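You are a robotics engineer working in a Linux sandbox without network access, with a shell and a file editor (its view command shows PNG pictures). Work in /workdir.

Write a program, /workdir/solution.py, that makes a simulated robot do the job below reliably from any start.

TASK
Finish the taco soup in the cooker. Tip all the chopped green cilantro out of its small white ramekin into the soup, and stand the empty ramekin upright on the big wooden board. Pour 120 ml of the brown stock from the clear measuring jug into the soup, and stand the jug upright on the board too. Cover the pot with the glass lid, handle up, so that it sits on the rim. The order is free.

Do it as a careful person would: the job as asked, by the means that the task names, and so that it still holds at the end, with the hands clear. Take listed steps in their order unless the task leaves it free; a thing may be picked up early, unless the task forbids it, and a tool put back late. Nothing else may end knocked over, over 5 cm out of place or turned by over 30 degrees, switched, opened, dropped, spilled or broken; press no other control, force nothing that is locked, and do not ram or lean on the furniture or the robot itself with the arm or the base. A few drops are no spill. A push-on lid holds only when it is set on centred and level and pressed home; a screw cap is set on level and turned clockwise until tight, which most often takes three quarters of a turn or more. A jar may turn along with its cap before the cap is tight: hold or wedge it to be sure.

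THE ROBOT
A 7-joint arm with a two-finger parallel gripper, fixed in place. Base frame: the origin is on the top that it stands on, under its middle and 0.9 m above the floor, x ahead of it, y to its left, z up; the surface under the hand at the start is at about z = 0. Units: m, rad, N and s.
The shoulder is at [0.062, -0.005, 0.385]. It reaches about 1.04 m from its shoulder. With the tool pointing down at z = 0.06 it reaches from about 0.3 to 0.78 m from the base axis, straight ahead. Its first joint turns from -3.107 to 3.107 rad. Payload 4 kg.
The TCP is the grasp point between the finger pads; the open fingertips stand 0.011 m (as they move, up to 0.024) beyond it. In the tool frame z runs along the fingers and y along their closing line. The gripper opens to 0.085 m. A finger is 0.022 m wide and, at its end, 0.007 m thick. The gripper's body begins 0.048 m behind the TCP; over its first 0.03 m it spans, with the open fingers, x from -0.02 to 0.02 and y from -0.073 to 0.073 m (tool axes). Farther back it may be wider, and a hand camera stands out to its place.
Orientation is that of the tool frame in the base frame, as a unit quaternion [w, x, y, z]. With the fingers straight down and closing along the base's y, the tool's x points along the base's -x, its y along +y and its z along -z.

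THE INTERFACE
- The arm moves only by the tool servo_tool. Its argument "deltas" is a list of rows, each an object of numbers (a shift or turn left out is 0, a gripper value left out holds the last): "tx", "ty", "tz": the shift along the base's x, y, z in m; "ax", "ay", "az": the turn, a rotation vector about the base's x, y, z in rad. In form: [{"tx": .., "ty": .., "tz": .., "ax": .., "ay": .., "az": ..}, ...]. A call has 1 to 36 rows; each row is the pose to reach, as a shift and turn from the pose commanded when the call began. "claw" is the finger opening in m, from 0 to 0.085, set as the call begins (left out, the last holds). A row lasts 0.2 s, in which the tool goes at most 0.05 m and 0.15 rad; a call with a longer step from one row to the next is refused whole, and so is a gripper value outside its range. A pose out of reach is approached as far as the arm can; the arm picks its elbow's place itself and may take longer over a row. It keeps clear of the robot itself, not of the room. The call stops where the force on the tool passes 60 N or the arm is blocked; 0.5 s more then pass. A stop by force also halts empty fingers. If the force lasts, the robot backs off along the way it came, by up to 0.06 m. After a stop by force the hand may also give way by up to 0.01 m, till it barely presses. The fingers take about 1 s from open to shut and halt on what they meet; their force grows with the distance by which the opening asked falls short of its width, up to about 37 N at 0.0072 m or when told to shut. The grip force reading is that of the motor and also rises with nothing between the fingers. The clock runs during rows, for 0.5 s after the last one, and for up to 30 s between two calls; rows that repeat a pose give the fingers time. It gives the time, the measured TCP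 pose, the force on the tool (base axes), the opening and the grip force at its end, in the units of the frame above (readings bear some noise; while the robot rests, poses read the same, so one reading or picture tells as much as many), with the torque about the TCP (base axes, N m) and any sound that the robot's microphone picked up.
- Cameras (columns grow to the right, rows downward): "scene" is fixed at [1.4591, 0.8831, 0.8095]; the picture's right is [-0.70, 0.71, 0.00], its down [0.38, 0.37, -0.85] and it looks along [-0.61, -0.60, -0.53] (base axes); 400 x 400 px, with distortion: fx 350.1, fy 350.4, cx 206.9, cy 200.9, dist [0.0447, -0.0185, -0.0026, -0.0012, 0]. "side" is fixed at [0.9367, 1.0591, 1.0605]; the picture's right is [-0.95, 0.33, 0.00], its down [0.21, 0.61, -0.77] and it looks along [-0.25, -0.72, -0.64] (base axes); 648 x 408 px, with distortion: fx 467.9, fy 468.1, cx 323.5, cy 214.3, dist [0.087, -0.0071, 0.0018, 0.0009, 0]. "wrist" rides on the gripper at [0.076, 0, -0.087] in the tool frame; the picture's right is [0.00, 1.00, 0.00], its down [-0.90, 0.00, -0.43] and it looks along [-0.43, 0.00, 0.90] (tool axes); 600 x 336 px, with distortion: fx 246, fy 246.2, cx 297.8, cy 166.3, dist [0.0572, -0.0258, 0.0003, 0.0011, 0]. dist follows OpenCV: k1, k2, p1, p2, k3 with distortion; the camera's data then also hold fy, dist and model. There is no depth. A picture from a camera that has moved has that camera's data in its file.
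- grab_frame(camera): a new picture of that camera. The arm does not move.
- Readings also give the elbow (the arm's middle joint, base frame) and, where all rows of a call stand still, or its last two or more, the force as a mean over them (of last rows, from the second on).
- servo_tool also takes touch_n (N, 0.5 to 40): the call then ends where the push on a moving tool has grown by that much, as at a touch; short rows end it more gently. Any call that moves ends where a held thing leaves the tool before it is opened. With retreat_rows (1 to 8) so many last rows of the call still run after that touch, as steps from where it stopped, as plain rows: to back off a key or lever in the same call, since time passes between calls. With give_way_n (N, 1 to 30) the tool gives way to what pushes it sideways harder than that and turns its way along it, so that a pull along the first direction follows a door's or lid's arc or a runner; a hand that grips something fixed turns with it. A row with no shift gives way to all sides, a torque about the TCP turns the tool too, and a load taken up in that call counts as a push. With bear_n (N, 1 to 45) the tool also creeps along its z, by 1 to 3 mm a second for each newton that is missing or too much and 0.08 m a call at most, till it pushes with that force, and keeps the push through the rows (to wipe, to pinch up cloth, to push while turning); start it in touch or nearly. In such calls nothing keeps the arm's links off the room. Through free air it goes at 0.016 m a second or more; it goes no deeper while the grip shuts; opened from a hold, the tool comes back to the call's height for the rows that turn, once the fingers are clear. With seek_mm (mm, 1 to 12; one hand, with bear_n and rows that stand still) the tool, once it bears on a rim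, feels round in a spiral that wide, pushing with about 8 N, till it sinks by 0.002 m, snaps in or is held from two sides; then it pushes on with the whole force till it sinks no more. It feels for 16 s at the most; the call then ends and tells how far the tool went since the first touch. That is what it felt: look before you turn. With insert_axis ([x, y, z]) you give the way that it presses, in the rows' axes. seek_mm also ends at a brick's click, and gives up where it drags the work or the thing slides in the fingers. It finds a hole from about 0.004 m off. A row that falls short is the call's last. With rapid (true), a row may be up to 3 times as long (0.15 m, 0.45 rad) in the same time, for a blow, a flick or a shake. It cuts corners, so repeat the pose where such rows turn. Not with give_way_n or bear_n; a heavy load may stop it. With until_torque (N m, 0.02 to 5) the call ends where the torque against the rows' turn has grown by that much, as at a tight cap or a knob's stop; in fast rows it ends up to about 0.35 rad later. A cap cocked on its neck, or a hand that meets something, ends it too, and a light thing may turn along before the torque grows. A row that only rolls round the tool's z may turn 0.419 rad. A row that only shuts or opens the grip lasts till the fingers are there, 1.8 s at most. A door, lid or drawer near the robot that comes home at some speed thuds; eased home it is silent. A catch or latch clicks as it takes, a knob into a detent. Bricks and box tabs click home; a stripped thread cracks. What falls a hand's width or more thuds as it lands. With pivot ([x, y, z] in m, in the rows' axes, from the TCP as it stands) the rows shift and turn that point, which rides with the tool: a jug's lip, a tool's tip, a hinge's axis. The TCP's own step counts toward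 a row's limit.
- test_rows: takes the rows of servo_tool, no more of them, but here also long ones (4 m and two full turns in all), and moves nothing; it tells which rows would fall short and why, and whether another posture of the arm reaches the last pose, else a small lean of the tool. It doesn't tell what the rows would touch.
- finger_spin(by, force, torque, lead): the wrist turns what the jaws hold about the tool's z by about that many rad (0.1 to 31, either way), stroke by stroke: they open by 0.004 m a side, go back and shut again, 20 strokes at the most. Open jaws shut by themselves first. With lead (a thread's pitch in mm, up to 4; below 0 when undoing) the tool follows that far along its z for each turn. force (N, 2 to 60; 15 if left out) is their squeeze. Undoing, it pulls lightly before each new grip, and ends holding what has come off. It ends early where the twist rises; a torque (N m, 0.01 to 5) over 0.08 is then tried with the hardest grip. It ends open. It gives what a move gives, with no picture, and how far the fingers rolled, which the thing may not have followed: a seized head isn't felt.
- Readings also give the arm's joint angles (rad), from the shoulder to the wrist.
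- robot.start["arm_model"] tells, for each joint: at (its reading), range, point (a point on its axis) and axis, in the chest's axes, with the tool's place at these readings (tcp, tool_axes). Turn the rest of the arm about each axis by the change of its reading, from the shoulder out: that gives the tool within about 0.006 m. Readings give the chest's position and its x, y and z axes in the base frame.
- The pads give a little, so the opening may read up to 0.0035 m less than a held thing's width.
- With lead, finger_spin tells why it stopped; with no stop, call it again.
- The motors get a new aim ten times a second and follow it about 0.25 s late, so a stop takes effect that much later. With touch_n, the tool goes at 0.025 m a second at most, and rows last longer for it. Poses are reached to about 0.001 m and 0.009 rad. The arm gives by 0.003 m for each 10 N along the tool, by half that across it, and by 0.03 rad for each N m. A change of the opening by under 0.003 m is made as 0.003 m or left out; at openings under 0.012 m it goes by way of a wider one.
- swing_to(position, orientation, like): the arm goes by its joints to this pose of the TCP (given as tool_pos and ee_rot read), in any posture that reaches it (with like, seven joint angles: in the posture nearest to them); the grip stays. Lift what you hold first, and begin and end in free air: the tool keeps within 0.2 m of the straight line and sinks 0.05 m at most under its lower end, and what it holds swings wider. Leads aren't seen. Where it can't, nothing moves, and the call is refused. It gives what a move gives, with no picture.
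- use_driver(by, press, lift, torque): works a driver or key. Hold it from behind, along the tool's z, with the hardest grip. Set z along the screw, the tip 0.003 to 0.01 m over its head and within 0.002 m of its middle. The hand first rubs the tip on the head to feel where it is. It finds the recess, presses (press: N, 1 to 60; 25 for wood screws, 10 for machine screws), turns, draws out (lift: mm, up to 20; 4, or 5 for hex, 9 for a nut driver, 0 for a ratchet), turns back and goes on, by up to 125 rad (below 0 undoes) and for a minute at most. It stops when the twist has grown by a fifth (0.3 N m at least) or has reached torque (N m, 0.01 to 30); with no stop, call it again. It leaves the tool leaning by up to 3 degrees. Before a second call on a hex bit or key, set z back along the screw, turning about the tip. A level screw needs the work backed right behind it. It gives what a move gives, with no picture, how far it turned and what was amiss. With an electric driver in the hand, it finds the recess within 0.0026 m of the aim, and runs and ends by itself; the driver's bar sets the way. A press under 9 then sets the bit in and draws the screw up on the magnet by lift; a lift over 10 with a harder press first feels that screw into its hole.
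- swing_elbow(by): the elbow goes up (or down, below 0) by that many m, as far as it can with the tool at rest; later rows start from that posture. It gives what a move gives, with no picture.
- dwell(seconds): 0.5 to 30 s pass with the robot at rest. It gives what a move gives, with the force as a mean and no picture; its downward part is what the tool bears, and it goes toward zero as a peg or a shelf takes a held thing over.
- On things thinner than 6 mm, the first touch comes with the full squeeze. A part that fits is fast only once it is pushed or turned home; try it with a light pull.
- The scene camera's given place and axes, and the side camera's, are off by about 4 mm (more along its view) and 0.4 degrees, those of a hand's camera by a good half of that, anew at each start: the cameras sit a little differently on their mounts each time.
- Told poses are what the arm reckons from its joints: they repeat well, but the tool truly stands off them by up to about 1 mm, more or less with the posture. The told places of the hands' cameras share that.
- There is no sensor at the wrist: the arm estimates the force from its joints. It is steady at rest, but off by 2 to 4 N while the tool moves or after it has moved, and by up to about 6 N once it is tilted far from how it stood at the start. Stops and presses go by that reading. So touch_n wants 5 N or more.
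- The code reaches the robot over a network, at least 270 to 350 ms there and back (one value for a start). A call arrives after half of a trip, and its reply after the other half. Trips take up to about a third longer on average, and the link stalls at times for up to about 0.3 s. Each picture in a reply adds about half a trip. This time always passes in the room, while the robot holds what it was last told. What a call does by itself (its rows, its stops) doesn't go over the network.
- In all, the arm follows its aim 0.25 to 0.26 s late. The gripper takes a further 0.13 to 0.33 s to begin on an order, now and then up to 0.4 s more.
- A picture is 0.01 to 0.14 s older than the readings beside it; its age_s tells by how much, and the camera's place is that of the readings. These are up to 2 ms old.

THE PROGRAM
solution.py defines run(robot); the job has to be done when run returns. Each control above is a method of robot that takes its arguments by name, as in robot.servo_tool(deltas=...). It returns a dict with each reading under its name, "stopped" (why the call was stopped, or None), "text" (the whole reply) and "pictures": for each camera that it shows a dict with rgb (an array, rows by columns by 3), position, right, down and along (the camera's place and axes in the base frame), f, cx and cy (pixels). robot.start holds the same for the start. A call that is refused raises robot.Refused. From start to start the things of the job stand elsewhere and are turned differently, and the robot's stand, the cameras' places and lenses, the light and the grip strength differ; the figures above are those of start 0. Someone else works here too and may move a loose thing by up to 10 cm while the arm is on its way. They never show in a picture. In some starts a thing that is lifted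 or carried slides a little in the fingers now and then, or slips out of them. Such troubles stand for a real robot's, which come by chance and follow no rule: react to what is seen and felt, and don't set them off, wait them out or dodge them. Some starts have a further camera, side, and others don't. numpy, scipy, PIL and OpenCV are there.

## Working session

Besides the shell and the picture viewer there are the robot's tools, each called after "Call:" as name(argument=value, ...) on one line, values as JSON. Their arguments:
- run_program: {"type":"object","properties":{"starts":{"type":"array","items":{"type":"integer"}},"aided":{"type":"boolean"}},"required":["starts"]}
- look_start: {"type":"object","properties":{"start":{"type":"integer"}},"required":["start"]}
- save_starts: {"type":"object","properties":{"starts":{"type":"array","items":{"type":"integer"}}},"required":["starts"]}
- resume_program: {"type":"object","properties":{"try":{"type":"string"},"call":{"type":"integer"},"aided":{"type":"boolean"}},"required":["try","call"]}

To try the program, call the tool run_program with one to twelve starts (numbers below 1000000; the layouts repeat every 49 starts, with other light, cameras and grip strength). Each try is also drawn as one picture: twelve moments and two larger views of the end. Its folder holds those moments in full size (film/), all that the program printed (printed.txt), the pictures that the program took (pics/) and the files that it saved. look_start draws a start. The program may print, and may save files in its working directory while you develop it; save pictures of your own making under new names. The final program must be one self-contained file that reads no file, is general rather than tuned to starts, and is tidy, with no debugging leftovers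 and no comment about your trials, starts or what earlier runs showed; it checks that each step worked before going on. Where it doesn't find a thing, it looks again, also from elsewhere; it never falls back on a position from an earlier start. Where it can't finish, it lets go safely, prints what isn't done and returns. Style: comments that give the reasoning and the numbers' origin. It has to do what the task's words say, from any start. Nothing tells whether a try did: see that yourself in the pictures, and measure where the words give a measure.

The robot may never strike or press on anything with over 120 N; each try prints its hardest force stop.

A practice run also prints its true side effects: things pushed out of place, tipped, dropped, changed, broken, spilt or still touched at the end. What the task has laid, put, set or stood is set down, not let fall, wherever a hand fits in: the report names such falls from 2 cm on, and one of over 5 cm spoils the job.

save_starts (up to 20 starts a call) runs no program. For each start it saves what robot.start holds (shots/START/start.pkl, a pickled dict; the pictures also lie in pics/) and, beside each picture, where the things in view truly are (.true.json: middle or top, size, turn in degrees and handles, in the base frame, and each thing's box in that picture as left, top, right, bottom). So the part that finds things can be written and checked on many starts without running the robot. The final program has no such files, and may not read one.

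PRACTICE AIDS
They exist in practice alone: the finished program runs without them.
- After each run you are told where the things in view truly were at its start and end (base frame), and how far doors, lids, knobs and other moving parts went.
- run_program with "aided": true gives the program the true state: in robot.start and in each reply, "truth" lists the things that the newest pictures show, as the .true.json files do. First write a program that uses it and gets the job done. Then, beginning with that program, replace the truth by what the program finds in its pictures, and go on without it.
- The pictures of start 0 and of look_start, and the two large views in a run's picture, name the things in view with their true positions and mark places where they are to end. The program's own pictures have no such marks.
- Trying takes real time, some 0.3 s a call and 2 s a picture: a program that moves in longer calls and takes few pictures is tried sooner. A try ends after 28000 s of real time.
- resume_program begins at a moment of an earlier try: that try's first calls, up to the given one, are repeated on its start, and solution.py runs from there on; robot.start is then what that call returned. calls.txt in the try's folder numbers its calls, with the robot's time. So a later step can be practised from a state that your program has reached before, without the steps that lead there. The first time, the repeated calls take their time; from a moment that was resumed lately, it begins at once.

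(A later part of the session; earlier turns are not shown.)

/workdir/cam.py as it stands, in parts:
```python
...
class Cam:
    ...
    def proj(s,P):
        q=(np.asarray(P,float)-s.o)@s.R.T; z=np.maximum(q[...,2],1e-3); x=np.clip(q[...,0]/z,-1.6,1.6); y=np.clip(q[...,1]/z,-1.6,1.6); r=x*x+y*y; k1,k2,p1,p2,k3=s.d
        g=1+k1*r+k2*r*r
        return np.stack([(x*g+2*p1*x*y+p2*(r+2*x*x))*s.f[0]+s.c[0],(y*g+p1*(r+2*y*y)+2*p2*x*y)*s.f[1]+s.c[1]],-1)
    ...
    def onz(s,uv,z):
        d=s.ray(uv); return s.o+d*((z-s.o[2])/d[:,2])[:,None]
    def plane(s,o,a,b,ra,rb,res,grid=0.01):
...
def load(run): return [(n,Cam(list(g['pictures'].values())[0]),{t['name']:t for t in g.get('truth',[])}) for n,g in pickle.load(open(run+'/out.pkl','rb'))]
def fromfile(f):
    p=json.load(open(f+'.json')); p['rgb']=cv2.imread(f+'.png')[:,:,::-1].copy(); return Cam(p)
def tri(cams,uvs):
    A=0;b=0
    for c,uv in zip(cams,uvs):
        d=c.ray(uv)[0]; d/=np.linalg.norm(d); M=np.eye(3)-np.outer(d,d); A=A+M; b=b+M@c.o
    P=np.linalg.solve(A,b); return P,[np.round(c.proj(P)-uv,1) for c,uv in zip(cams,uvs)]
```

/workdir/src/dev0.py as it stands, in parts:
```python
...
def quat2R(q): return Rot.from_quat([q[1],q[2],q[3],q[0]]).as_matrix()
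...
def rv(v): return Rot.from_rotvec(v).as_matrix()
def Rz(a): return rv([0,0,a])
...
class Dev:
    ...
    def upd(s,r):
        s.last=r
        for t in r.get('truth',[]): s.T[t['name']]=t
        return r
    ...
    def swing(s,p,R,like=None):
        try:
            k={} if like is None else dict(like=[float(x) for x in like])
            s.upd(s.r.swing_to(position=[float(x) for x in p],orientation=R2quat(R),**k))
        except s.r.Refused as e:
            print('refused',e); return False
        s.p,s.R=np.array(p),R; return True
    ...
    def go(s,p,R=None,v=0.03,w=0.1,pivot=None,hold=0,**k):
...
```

View /workdir/v/a.png

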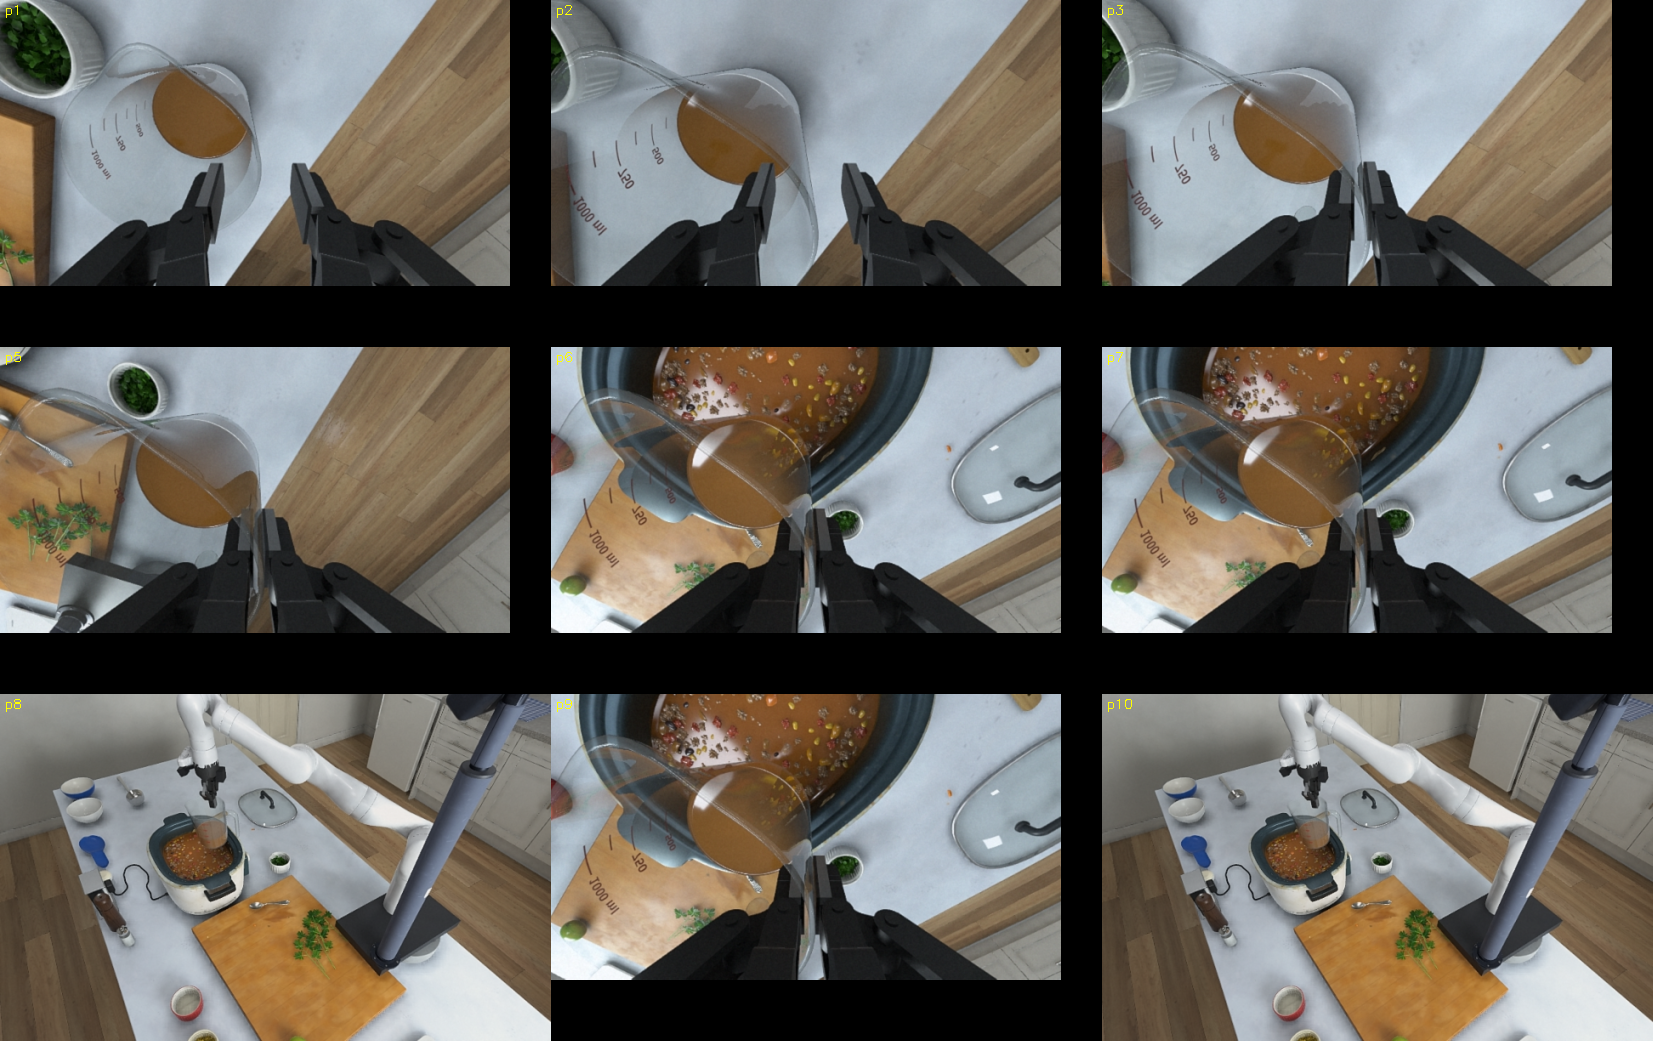

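```bash
cd /workdir
cat > src/t3.py <<'E'
def run(robot):
    d=Dev(robot); log=[]
    def rec(n): log.append((n,d.last['tool_pos'],d.last['ee_rot'],d.last['joint angles']))
    def path(p,R,n):
        p0,R0=d.p.copy(),d.R.copy(); dr=Rot.from_matrix(R@R0.T).as_rotvec()
        for i in range(1,n+1):
            d.go(p0+(np.array(p)-p0)*i/n,rv(dr*i/n)@R0); rec('m')
            if np.linalg.norm(d.p-d.last['tool_pos'])>0.005:
                print(d.last['text']); d.p=np.array(d.last['tool_pos']); d.R=quat2R(d.last['ee_rot']); return
    rec('s')
    for i in range(3): d.go(d.p,hold=5); rec('h')
    D=np.diag([1.,-1,-1])
    d.swing([0.5,0,0.35],D,like=[0,0.3,0,1.7,0,1.1,0]); rec('s')
    for i in range(3): d.go(d.p,hold=5); rec('h')
    path([0.3,0.4,0.4],D,5)
    path([0.0,0.5,0.35],Rz(1.0)@D,5)
    path([0.6,0.3,0.45],rv([0,-0.8,0])@D,8)
    path([0.9,0.2,0.3],rv([0,-0.9,0])@D,4)
    path([0.55,-0.15,0.4],rv([0.8,0,0])@D,8)
    path([0.55,-0.15,0.4],rv([-1.3,0,0])@D,8)
    path([0.3,-0.4,0.4],D,8)
    path([0.3,-0.1,0.3],D,4)
    for i in range(3): d.go(d.p,hold=5); rec('h')
    d.upd(robot.swing_elbow(by=-0.15)); rec('s')
    for i in range(3): d.go(d.p,hold=5); rec('h')
    path([0.6,0.1,0.4],D,6)
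    pickle.dump((log,robot.start['arm_model']),open('log.pkl','wb'))
    t=time.time(); print(robot.test_rows(deltas=[{'tx':0.05*np.sin(i),'ty':0.05*np.cos(i),'ax':0.2*np.sin(i)} for i in range(36)])['text'],time.time()-t)
E
cat src/dev0.py src/t3.py > solution.py
cat > kin.py <<'E'
import numpy as np
from scipy.spatial.transform import Rotation as Rot
class Arm:
    def __init__(s,m,chest=(0,0,0.3848)):
        s.q0=np.array(m['at']); s.lo,s.hi=np.array(m['range']).T; s.pt=np.array(m['point'])+chest; s.ax=np.array(m['axis']); s.ax/=np.linalg.norm(s.ax,axis=1)[:,None]
        s.tcp=np.array(m['tcp'])+chest; s.R0=np.array(m['tool_axes']).T
        s.K=np.cross(np.eye(3),s.ax[:,None,:]); s.K2=s.K@s.K
    def fk(s,Q):
        a=(Q-s.q0)[:,:,None,None]; T=np.eye(3)+np.sin(a)*s.K+(1-np.cos(a))*s.K2
        R=np.broadcast_to(np.eye(3),(len(Q),3,3)); P=np.empty((len(Q),8,3)); A=np.empty((len(Q),7,3)); P[:,0]=s.pt[0]
        links=np.diff(np.vstack([s.pt,s.tcp]),axis=0)
        for j in range(7):
            R=R@T[:,j]; A[:,j]=R@s.ax[j]; P[:,j+1]=P[:,j]+R@links[j]
        return P,A,R@s.R0
    def jac(s,Q):
        P,A,R=s.fk(Q); return np.concatenate([np.cross(A,P[:,7:]-P[:,:7]),A],2).transpose(0,2,1),P,R
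E
```

```text
(no output)
```

Call:
run_program(starts=[9])

```text
start 9: the program ran to its end; ended at 119 s after 71 calls; force stops 0; side effects: none; picture: runs/007_start9/film.png
truly, at the start (base frame, m): cilantro ramekin middle [0.514, 0.19, 0.023], turned -107.0 degrees; cooker pot middle [0.6, 0.5, 0.14], turned 0.0 degrees; wooden board middle [0.123, 0.393, 0.016], turned 3.0 degrees; measuring jug middle [0.512, 0.018, 0.073], turned -153.0 degrees; glass lid middle [0.9, 0.02, 0.04], turned 0.0 degrees; cooker pot rim top [0.6, 0.5, 0.193], turned 0.0 degrees
truly, at the end (base frame, m): cilantro ramekin middle [0.514, 0.19, 0.023], turned -107.0 degrees; cooker pot middle [0.6, 0.5, 0.14], turned 0.0 degrees; wooden board middle [0.123, 0.393, 0.016], turned 3.0 degrees; measuring jug middle [0.512, 0.018, 0.073], turned -153.0 degrees; glass lid middle [0.9, 0.02, 0.04], turned 0.0 degrees; cooker pot rim top [0.6, 0.5, 0.193], turned 0.0 degrees; cooker dial middle [0.567, 0.319, 0.082], turned to 180.0 degrees (shut 0.0, open 180.0)
truly, parts that move: cooker dial turns from 0 (shut) to 180 (open) degrees: 180 at the start, 180 to 180 on the way, 180 at the end
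every row is in reach 0.7550880908966064
```

```bash
cd /workdir; cat > an1.py <<'E'
import pickle,numpy as np
from kin import *
np.set_printoptions(precision=2,suppress=True,linewidth=170)
log,m=pickle.load(open('runs/007_start9/log.pkl','rb')); A=Arm(m)
def q2R(q): return Rot.from_quat([q[1],q[2],q[3],q[0]]).as_matrix()
prev=None
for n,p,q,j in log:
    j=np.array(j); P,_,R=A.fk(j[None]); e=np.linalg.norm(P[0,7]-p)
    if n!='s':
        Q=prev[None].copy(); P0,_,R0=A.fk(Q); dr=Rot.from_matrix(R[0]@R0[0].T).as_rotvec()
        for u in np.linspace(0,1,21)[1:]:
            for it in range(2):
                J,Pq,Rq=A.jac(Q); er=np.r_[P0[0,7]+(P[0,7]-P0[0,7])*u-Pq[0,7],Rot.from_matrix(Rot.from_rotvec(dr*u).as_matrix()@R0[0]@Rq[0].T).as_rotvec()]
                Q=Q+np.linalg.pinv(J[0])@er
        nv=np.linalg.svd(A.jac(j[None])[0][0])[2][-1]; nv*=np.sign(nv[2]+nv[0])
        print(n,j,'%.1f'%(e*1000),'null %.3f'%((j-Q[0])@nv),nv,'q.n %.2f'%(j@nv))
    else: print(n,j,e)
    prev=j
E
python3 an1.py
```

```text
s [ 1.82 -0.44  1.24  1.37  0.44  1.89  2.68] 0.0004402970108829278
h [ 1.82 -0.44  1.24  1.37  0.44  1.89  2.68] 0.4 null 0.000 [ 0.38 -0.42 -0.36 -0.    0.4   0.24 -0.57] q.n -0.47
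h [ 1.82 -0.44  1.24  1.37  0.44  1.89  2.68] 0.4 null 0.000 [ 0.38 -0.42 -0.36 -0.    0.4   0.24 -0.57] q.n -0.47
h [ 1.82 -0.44  1.24  1.37  0.44  1.89  2.68] 0.4 null 0.000 [ 0.38 -0.42 -0.36 -0.    0.4   0.24 -0.57] q.n -0.47
s [ 0.07  0.36  0.1   1.6  -0.04  1.19  0.04] 0.00040301487998497875
h [ 0.07  0.36  0.1   1.6  -0.04  1.19  0.04] 0.4 null 0.000 [ 0.53 -0.    0.75  0.02 -0.28  0.01  0.27] q.n 0.17
h [ 0.07  0.36  0.1   1.6  -0.04  1.19  0.04] 0.6 null -0.000 [ 0.53 -0.    0.75  0.02 -0.28  0.01  0.27] q.n 0.17
h [ 0.07  0.36  0.1   1.6  -0.04  1.19  0.04] 0.6 null -0.000 [ 0.53 -0.    0.75  0.02 -0.28  0.01  0.27] q.n 0.17
m [ 0.23  0.28  0.05  1.68 -0.01  1.18 -0.18] 0.4 null -0.002 [ 0.58 -0.01  0.75  0.02 -0.22  0.    0.23] q.n 0.17
m [ 0.4   0.24 -0.02  1.7   0.01  1.2  -0.42] 0.5 null -0.003 [ 0.6  -0.02  0.75  0.02 -0.19 -0.    0.2 ] q.n 0.17
m [ 0.58  0.25 -0.09  1.66  0.02  1.24 -0.67] 0.5 null -0.004 [ 0.59 -0.03  0.75  0.02 -0.2  -0.    0.21] q.n 0.15
m [ 0.75  0.3  -0.14  1.55  0.04  1.29 -0.9 ] 0.9 null -0.003 [ 0.55 -0.05  0.76  0.02 -0.24 -0.01  0.24] q.n 0.09
m [ 0.91  0.39 -0.17  1.39  0.07  1.36 -1.09] 0.4 null -0.002 [ 0.5  -0.06  0.76  0.02 -0.3  -0.02  0.27] q.n -0.01
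m [ 1.    0.38 -0.24  1.44  0.09  1.33 -1.05] 0.3 null -0.000 [ 0.5  -0.07  0.76  0.02 -0.3  -0.02  0.27] q.n -0.02
m [ 1.09  0.4  -0.31  1.47  0.12  1.3  -1.01] 0.5 null 0.000 [ 0.5  -0.08  0.75  0.02 -0.31 -0.03  0.28] q.n -0.06
m [ 1.2   0.43 -0.37  1.46  0.16  1.29 -0.98] 0.4 null 0.001 [ 0.48 -0.1   0.75  0.02 -0.34 -0.04  0.3 ] q.n -0.12
m [ 1.31  0.48 -0.42  1.43  0.2   1.28 -0.94] 0.7 null 0.002 [ 0.45 -0.11  0.74  0.02 -0.37 -0.06  0.31] q.n -0.20
m [ 1.42  0.55 -0.46  1.35  0.25  1.29 -0.89] 0.8 null 0.002 [ 0.4  -0.13  0.73  0.02 -0.41 -0.08  0.33] q.n -0.30
m [ 1.33  0.44 -0.41  1.49  0.28  1.23 -0.91] 0.5 null 0.003 [ 0.47 -0.11  0.74  0.02 -0.35 -0.08  0.3 ] q.n -0.17
m [ 1.25  0.34 -0.34  1.59  0.33  1.17 -0.93] 0.6 null 0.001 [ 0.53 -0.09  0.75  0.02 -0.29 -0.08  0.26] q.n -0.03
m [ 1.16  0.27 -0.28  1.66  0.39  1.1  -0.94] 1.1 null -0.003 [ 0.57 -0.07  0.75  0.02 -0.25 -0.08  0.22] q.n 0.07
m [ 1.08  0.23 -0.21  1.7   0.46  1.03 -0.96] 0.5 null -0.004 [ 0.59 -0.05  0.74  0.02 -0.22 -0.08  0.2 ] q.n 0.13
m [ 1.01  0.22 -0.13  1.72  0.54  0.95 -0.99] 0.6 null -0.004 [ 0.6  -0.04  0.74  0.02 -0.22 -0.09  0.19] q.n 0.14
m [ 0.94  0.23 -0.06  1.71  0.61  0.86 -1.04] 0.5 null -0.007 [ 0.59 -0.03  0.74  0.02 -0.24 -0.11  0.2 ] q.n 0.09
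m [ 0.88  0.28  0.02  1.67  0.69  0.78 -1.12] 0.8 null -0.004 [ 0.56 -0.02  0.73  0.02 -0.29 -0.13  0.22] q.n -0.02
m [ 0.83  0.35  0.11  1.59  0.76  0.71 -1.21] 0.4 null -0.002 [ 0.51 -0.    0.71  0.02 -0.37 -0.16  0.26] q.n -0.18
m [ 0.7   0.47  0.14  1.55  0.77  0.54 -1.15] 0.6 null 0.003 [ 0.42  0.01  0.64  0.02 -0.51 -0.18  0.36] q.n -0.49
m [ 0.58  0.62  0.14  1.44  0.76  0.42 -1.09] 0.7 null 0.010 [ 0.32  0.01  0.53  0.02 -0.62 -0.17  0.45] q.n -0.74
m [ 0.47  0.78  0.12  1.28  0.74  0.34 -1.02] 0.5 null 0.015 [ 0.24  0.01  0.45  0.01 -0.7  -0.15  0.49] q.n -0.88
m [ 0.34  0.96  0.04  1.04  0.7   0.36 -0.9 ] 0.5 null 0.015 [ 0.19 -0.01  0.45  0.01 -0.73 -0.14  0.46] q.n -0.89
m [ 0.1   0.84 -0.23  1.21  0.62  0.35 -0.68] 0.4 null 0.009 [ 0.2  -0.05  0.42  0.01 -0.72 -0.12  0.5 ] q.n -0.93
m [-0.18  0.79 -0.53  1.3   0.53  0.45 -0.47] 0.5 null -0.035 [ 0.21 -0.1   0.45  0.01 -0.7  -0.12  0.49] q.n -1.01
m [-0.43  0.79 -0.77  1.33  0.41  0.58 -0.27] 0.8 null 0.011 [ 0.2  -0.16  0.49  0.01 -0.68 -0.11  0.47] q.n -1.04
m [-0.64  0.82 -0.93  1.31  0.28  0.79 -0.1 ] 0.3 null 0.014 [ 0.19 -0.21  0.53  0.01 -0.66 -0.09  0.44] q.n -1.07
m [-0.79  0.86 -1.04  1.26  0.22  1.   -0.  ] 0.3 null -0.035 [ 0.17 -0.24  0.58  0.01 -0.63 -0.07  0.42] q.n -1.14
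m [-0.9   0.9  -1.08  1.18  0.15  1.22  0.08] 1.1 null 0.012 [ 0.15 -0.26  0.62  0.01 -0.6  -0.05  0.4 ] q.n -1.15
m [-0.96  0.96 -1.09  1.06  0.09  1.48  0.14] 0.4 null 0.017 [ 0.14 -0.26  0.67  0.01 -0.57 -0.03  0.38] q.n -1.15
m [-1.01  1.02 -1.1   0.93  0.08  1.73  0.15] 0.9 null -0.029 [ 0.12 -0.25  0.71  0.01 -0.54 -0.02  0.36] q.n -1.17
m [-0.96  0.89 -1.04  1.    0.19  1.66  0.12] 0.8 null 0.013 [ 0.16 -0.25  0.71  0.01 -0.53 -0.06  0.36] q.n -1.26
m [-0.87  0.76 -0.97  1.09  0.33  1.59  0.05] 0.7 null 0.014 [ 0.21 -0.24  0.71  0.01 -0.5  -0.11  0.35] q.n -1.37
m [-0.76  0.66 -0.92  1.19  0.49  1.52 -0.07] 0.9 null -0.021 [ 0.26 -0.23  0.72  0.01 -0.47 -0.17  0.33] q.n -1.51
m [-0.61  0.59 -0.82  1.29  0.67  1.49 -0.21] 0.9 null 0.017 [ 0.32 -0.22  0.73  0.01 -0.42 -0.22  0.29] q.n -1.58
m [-0.42  0.57 -0.72  1.38  0.86  1.51 -0.39] 0.4 null 0.015 [ 0.37 -0.2   0.74  0.02 -0.37 -0.28  0.24] q.n -1.61
m [-0.25  0.61 -0.64  1.46  1.06  1.59 -0.57] 0.8 null -0.022 [ 0.39 -0.19  0.74  0.02 -0.33 -0.33  0.19] q.n -1.66
m [-0.09  0.68 -0.53  1.53  1.22  1.7  -0.73] 0.2 null 0.017 [ 0.41 -0.17  0.74  0.02 -0.31 -0.38  0.14] q.n -1.65
m [ 0.07  0.78 -0.37  1.58  1.33  1.79 -0.87] 0.4 null 0.076 [ 0.42 -0.14  0.73  0.02 -0.3  -0.42  0.11] q.n -1.56
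m [-0.07  0.63 -0.43  1.69  1.25  1.64 -0.81] 0.7 null 0.009 [ 0.46 -0.15  0.74  0.02 -0.25 -0.38  0.13] q.n -1.46
m [-0.23  0.49 -0.47  1.77  1.17  1.47 -0.7 ] 0.7 null 0.008 [ 0.5  -0.14  0.75  0.02 -0.22 -0.33  0.14] q.n -1.35
m [-0.43  0.37 -0.5   1.81  1.04  1.29 -0.51] 0.2 null 0.008 [ 0.54 -0.13  0.75  0.02 -0.21 -0.26  0.16] q.n -1.25
m [-0.64  0.27 -0.5   1.81  0.87  1.15 -0.24] 0.9 null 0.008 [ 0.57 -0.11  0.75  0.02 -0.2  -0.18  0.17] q.n -1.16
m [-0.85  0.23 -0.49  1.76  0.65  1.07  0.09] 1.0 null 0.007 [ 0.58 -0.09  0.75  0.02 -0.22 -0.12  0.19] q.n -1.10
m [-1.09  0.25 -0.52  1.68  0.44  1.09  0.41] 0.8 null -0.058 [ 0.56 -0.1   0.74  0.02 -0.25 -0.09  0.22] q.n -1.11
m [-1.24  0.32 -0.51  1.55  0.29  1.2   0.68] 0.3 null 0.012 [ 0.52 -0.11  0.75  0.02 -0.3  -0.07  0.26] q.n -1.02
m [-1.35  0.43 -0.49  1.38  0.2   1.38  0.85] 0.6 null 0.011 [ 0.45 -0.13  0.76  0.02 -0.35 -0.06  0.3 ] q.n -0.90
m [-1.32  0.3  -0.51  1.64  0.15  1.24  0.78] 0.3 null 0.019 [ 0.54 -0.11  0.75  0.02 -0.26 -0.04  0.26] q.n -0.98
m [-1.26  0.2  -0.54  1.87  0.11  1.11  0.68] 0.1 null 0.023 [ 0.6  -0.09  0.74  0.02 -0.19 -0.02  0.21] q.n -1.04
m [-1.17  0.11 -0.58  2.05  0.07  1.    0.55] 1.2 null 0.024 [ 0.65 -0.07  0.73  0.02 -0.12 -0.01  0.14] q.n -1.10
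m [-1.03  0.07 -0.65  2.19  0.05  0.9   0.34] 0.8 null 0.023 [ 0.68 -0.06  0.72  0.02 -0.09 -0.    0.1 ] q.n -1.11
h [-1.03  0.07 -0.65  2.19  0.05  0.9   0.35] 0.7 null 0.002 [ 0.68 -0.06  0.72  0.02 -0.09 -0.    0.1 ] q.n -1.11
h [-1.03  0.07 -0.65  2.19  0.05  0.9   0.35] 0.7 null -0.000 [ 0.68 -0.06  0.72  0.02 -0.09 -0.    0.1 ] q.n -1.11
h [-1.03  0.07 -0.65  2.19  0.05  0.9   0.35] 0.7 null -0.000 [ 0.68 -0.06  0.72  0.02 -0.09 -0.    0.1 ] q.n -1.11
s [-1.47  0.87 -1.89  2.19  0.83  1.4  -0.77] 0.0005407162923812328
h [-1.47  0.87 -1.88  2.18  0.83  1.39 -0.77] 0.6 null 0.002 [-0.25 -0.49  0.34 -0.   -0.24 -0.51  0.52] q.n -2.00
h [-1.47  0.87 -1.88  2.18  0.83  1.39 -0.77] 0.6 null -0.000 [-0.25 -0.49  0.34 -0.   -0.24 -0.51  0.52] q.n -2.00
h [-1.47  0.87 -1.88  2.18  0.83  1.39 -0.77] 0.6 null -0.000 [-0.25 -0.49  0.34 -0.   -0.24 -0.51  0.52] q.n -2.00
m [-1.27  0.82 -1.79  2.05  0.81  1.4  -0.81] 0.6 null 0.002 [-0.19 -0.49  0.38 -0.   -0.3  -0.48  0.51] q.n -2.17
m [-1.06  0.8  -1.69  1.9   0.8   1.43 -0.83] 0.9 null 0.002 [-0.11 -0.48  0.45 -0.   -0.36 -0.45  0.48] q.n -2.34
m [-0.87  0.8  -1.59  1.72  0.8   1.48 -0.83] 0.2 null 0.001 [-0.04 -0.45  0.51 -0.   -0.4  -0.42  0.44] q.n -2.45
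m [-0.68  0.82 -1.51  1.53  0.82  1.55 -0.82] 0.4 null 0.002 [ 0.01 -0.41  0.58  0.   -0.44 -0.39  0.39] q.n -2.50
m [-0.49  0.86 -1.43  1.3   0.85  1.64 -0.79] 0.3 null 0.004 [ 0.05 -0.36  0.63  0.   -0.48 -0.35  0.33] q.n -2.48
m [-0.3   0.91 -1.36  1.02  0.9   1.75 -0.72] 0.6 null -0.005 [ 0.06 -0.29  0.68  0.   -0.54 -0.3   0.26] q.n -2.40
```

```bash
cd /workdir
python3 - <<'E'
from cam import *
F=lambda s,c: fromfile(f'shots/{s}/pics/000_{c}')
print('pole foot',tri([F(0,'side'),F(2,'side'),F(26,'side'),F(29,'side')],[(531,208),(492,190),(546,115),(498,172)]))
print('pole top',tri([F(2,'scene'),F(3,'scene')],[(354,62),(68,46)]))
print('collar',tri([F(2,'scene'),F(3,'scene'),F(2,'side')],[(355,92),(69,85),(585,23)]))
for uv in [(425,102),(425,160),(578,163),(556,105)]: print(F(26,'side').onz([uv],0.07))
ims=[]
for s,c in [(2,'scene'),(3,'scene'),(26,'side'),(29,'side'),(0,'side'),(18,'scene')]:
    C=F(s,c); im=cv2.resize(C.rgb[:,:,::-1],None,fx=1.2,fy=1.2)
    def ln(a,b,col=(0,255,0)): 
        u=(C.proj(np.linspace(a,b,10))+.5)*1.2; cv2.polylines(im,[u.astype(np.int32)],False,col,1)
    ln([-0.03,0.15,0.08],[-0.03,0.15,1.0])
    for z in (0.075,):
        P=[[-.09,-.11,z],[.12,-.11,z],[.12,.2,z],[-.09,.2,z]]
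        for i in range(4): ln(P[i],P[(i+1)%4],(0,0,255))
    ims.append(np.pad(im,((0,490-im.shape[0]),(0,778-im.shape[1]),(0,0))) if c=='side' else np.pad(im,((0,10),(0,0),(0,0))))
cv2.imwrite('v/a.png',np.vstack([np.hstack([ims[0],ims[2]]),np.hstack([ims[1],ims[3]]),np.hstack([ims[5],ims[4]])]))
E
```

```text
pole foot (array([-0.0575,  0.175 ,  0.0957]), [array([-1.8,  4.8]), array([-1.9, -4.1]), array([ 1.5, -2.3]), array([2.7, 0.5])])
pole top (array([-0.0357,  0.1455,  0.8569]), [array([0.3, 2.3]), array([ 0.6, -2.8])])
collar (array([-0.0523,  0.1698,  0.7296]), [array([1.5, 2.3]), array([ 0.3, -3.4]), array([-3. ,  0.3])])
[[-0.1178 -0.1283  0.07  ]]
[[ 0.0867 -0.143   0.07  ]]
[[0.0875 0.228  0.07  ]]
[[-0.112  0.216  0.07 ]]
```

View /workdir/v/a.png

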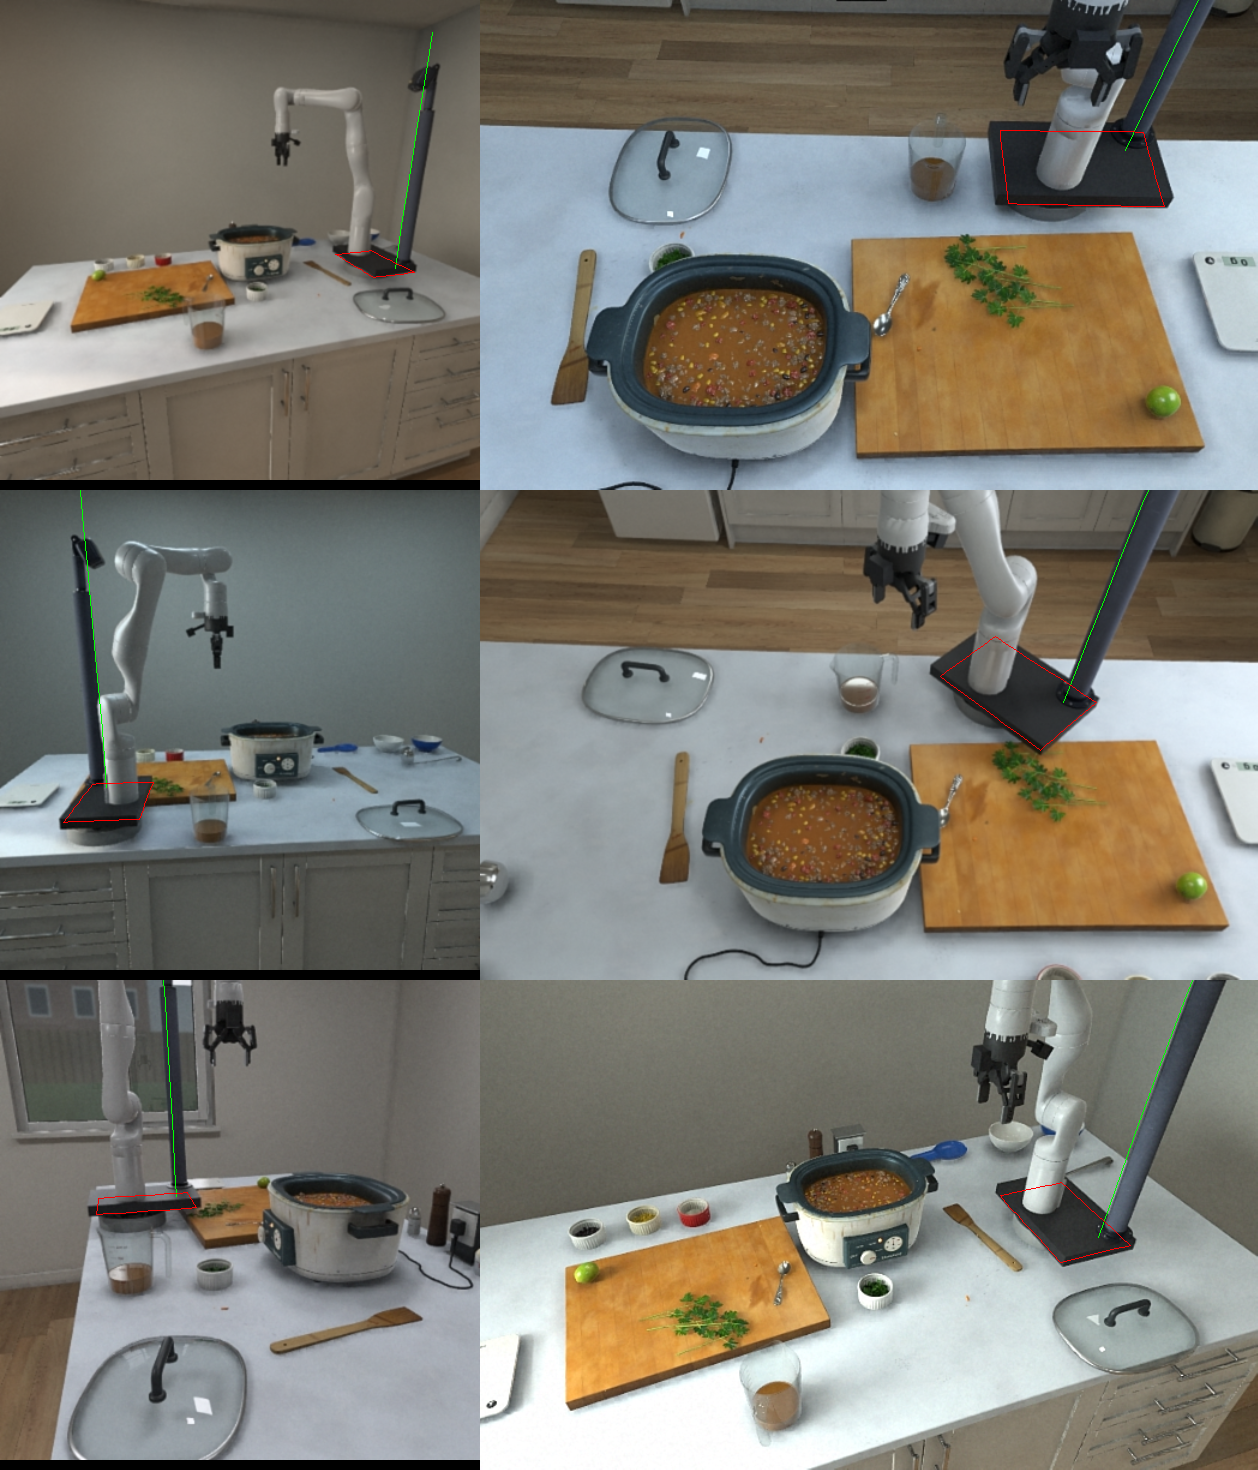

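```bash
cd /workdir; python3 - <<'E'
from cam import *
import pickle
F=lambda s,c: fromfile(f'shots/{s}/pics/000_{c}')
# best views along the tool's y
L=[]
for s in range(60):
    st=pickle.load(open(f'shots/{s}/start.pkl','rb')); p=np.array(st['tool_pos'])+[0,0,.12]
    for c in ('scene','side'):
        C=F(s,c); d=p-C.o; n=np.linalg.norm(d); uv=C.proj(p+[0,0,0.15])
        if uv[1]>0: L.append((abs(d[1])/n,abs(d[0])/n,C.f[0]/n,s,c,p))
ims=[]
for k,ax in ((0,[-1,0,0]),(1,[0,1,0])):
    for l in sorted([l for l in L if l[k]>0.93],key=lambda l:-l[2])[:2]:
        ims.append(F(l[3],l[4]).plane(l[5]-[0,0,.12],ax,[0,0,1],(-.14,.14),(-.03,.36),0.0007,0.02)); print(l)
a=np.hstack(ims)
b=[F(s,'side').plane([0,0,0.095],[1,0,0],[0,1,0],(-.2,.2),(-.2,.3),0.001,0.02) for s in (26,29,2,43)]
b=np.hstack(b); w=min(a.shape[1],b.shape[1])
cv2.imwrite('v/a.png',np.vstack([a[:,:w],b[:,:w]]))
E
```

```text
(np.float64(0.9735832098453022), np.float64(0.20221767672857718), np.float64(316.46701394165416), 32, 'scene', array([0.3718, 0.2706, 0.6314]))
(np.float64(0.9934876419471834), np.float64(0.007445041744599389), np.float64(305.35306926778327), 25, 'scene', array([0.4229, 0.1262, 0.6337]))
```

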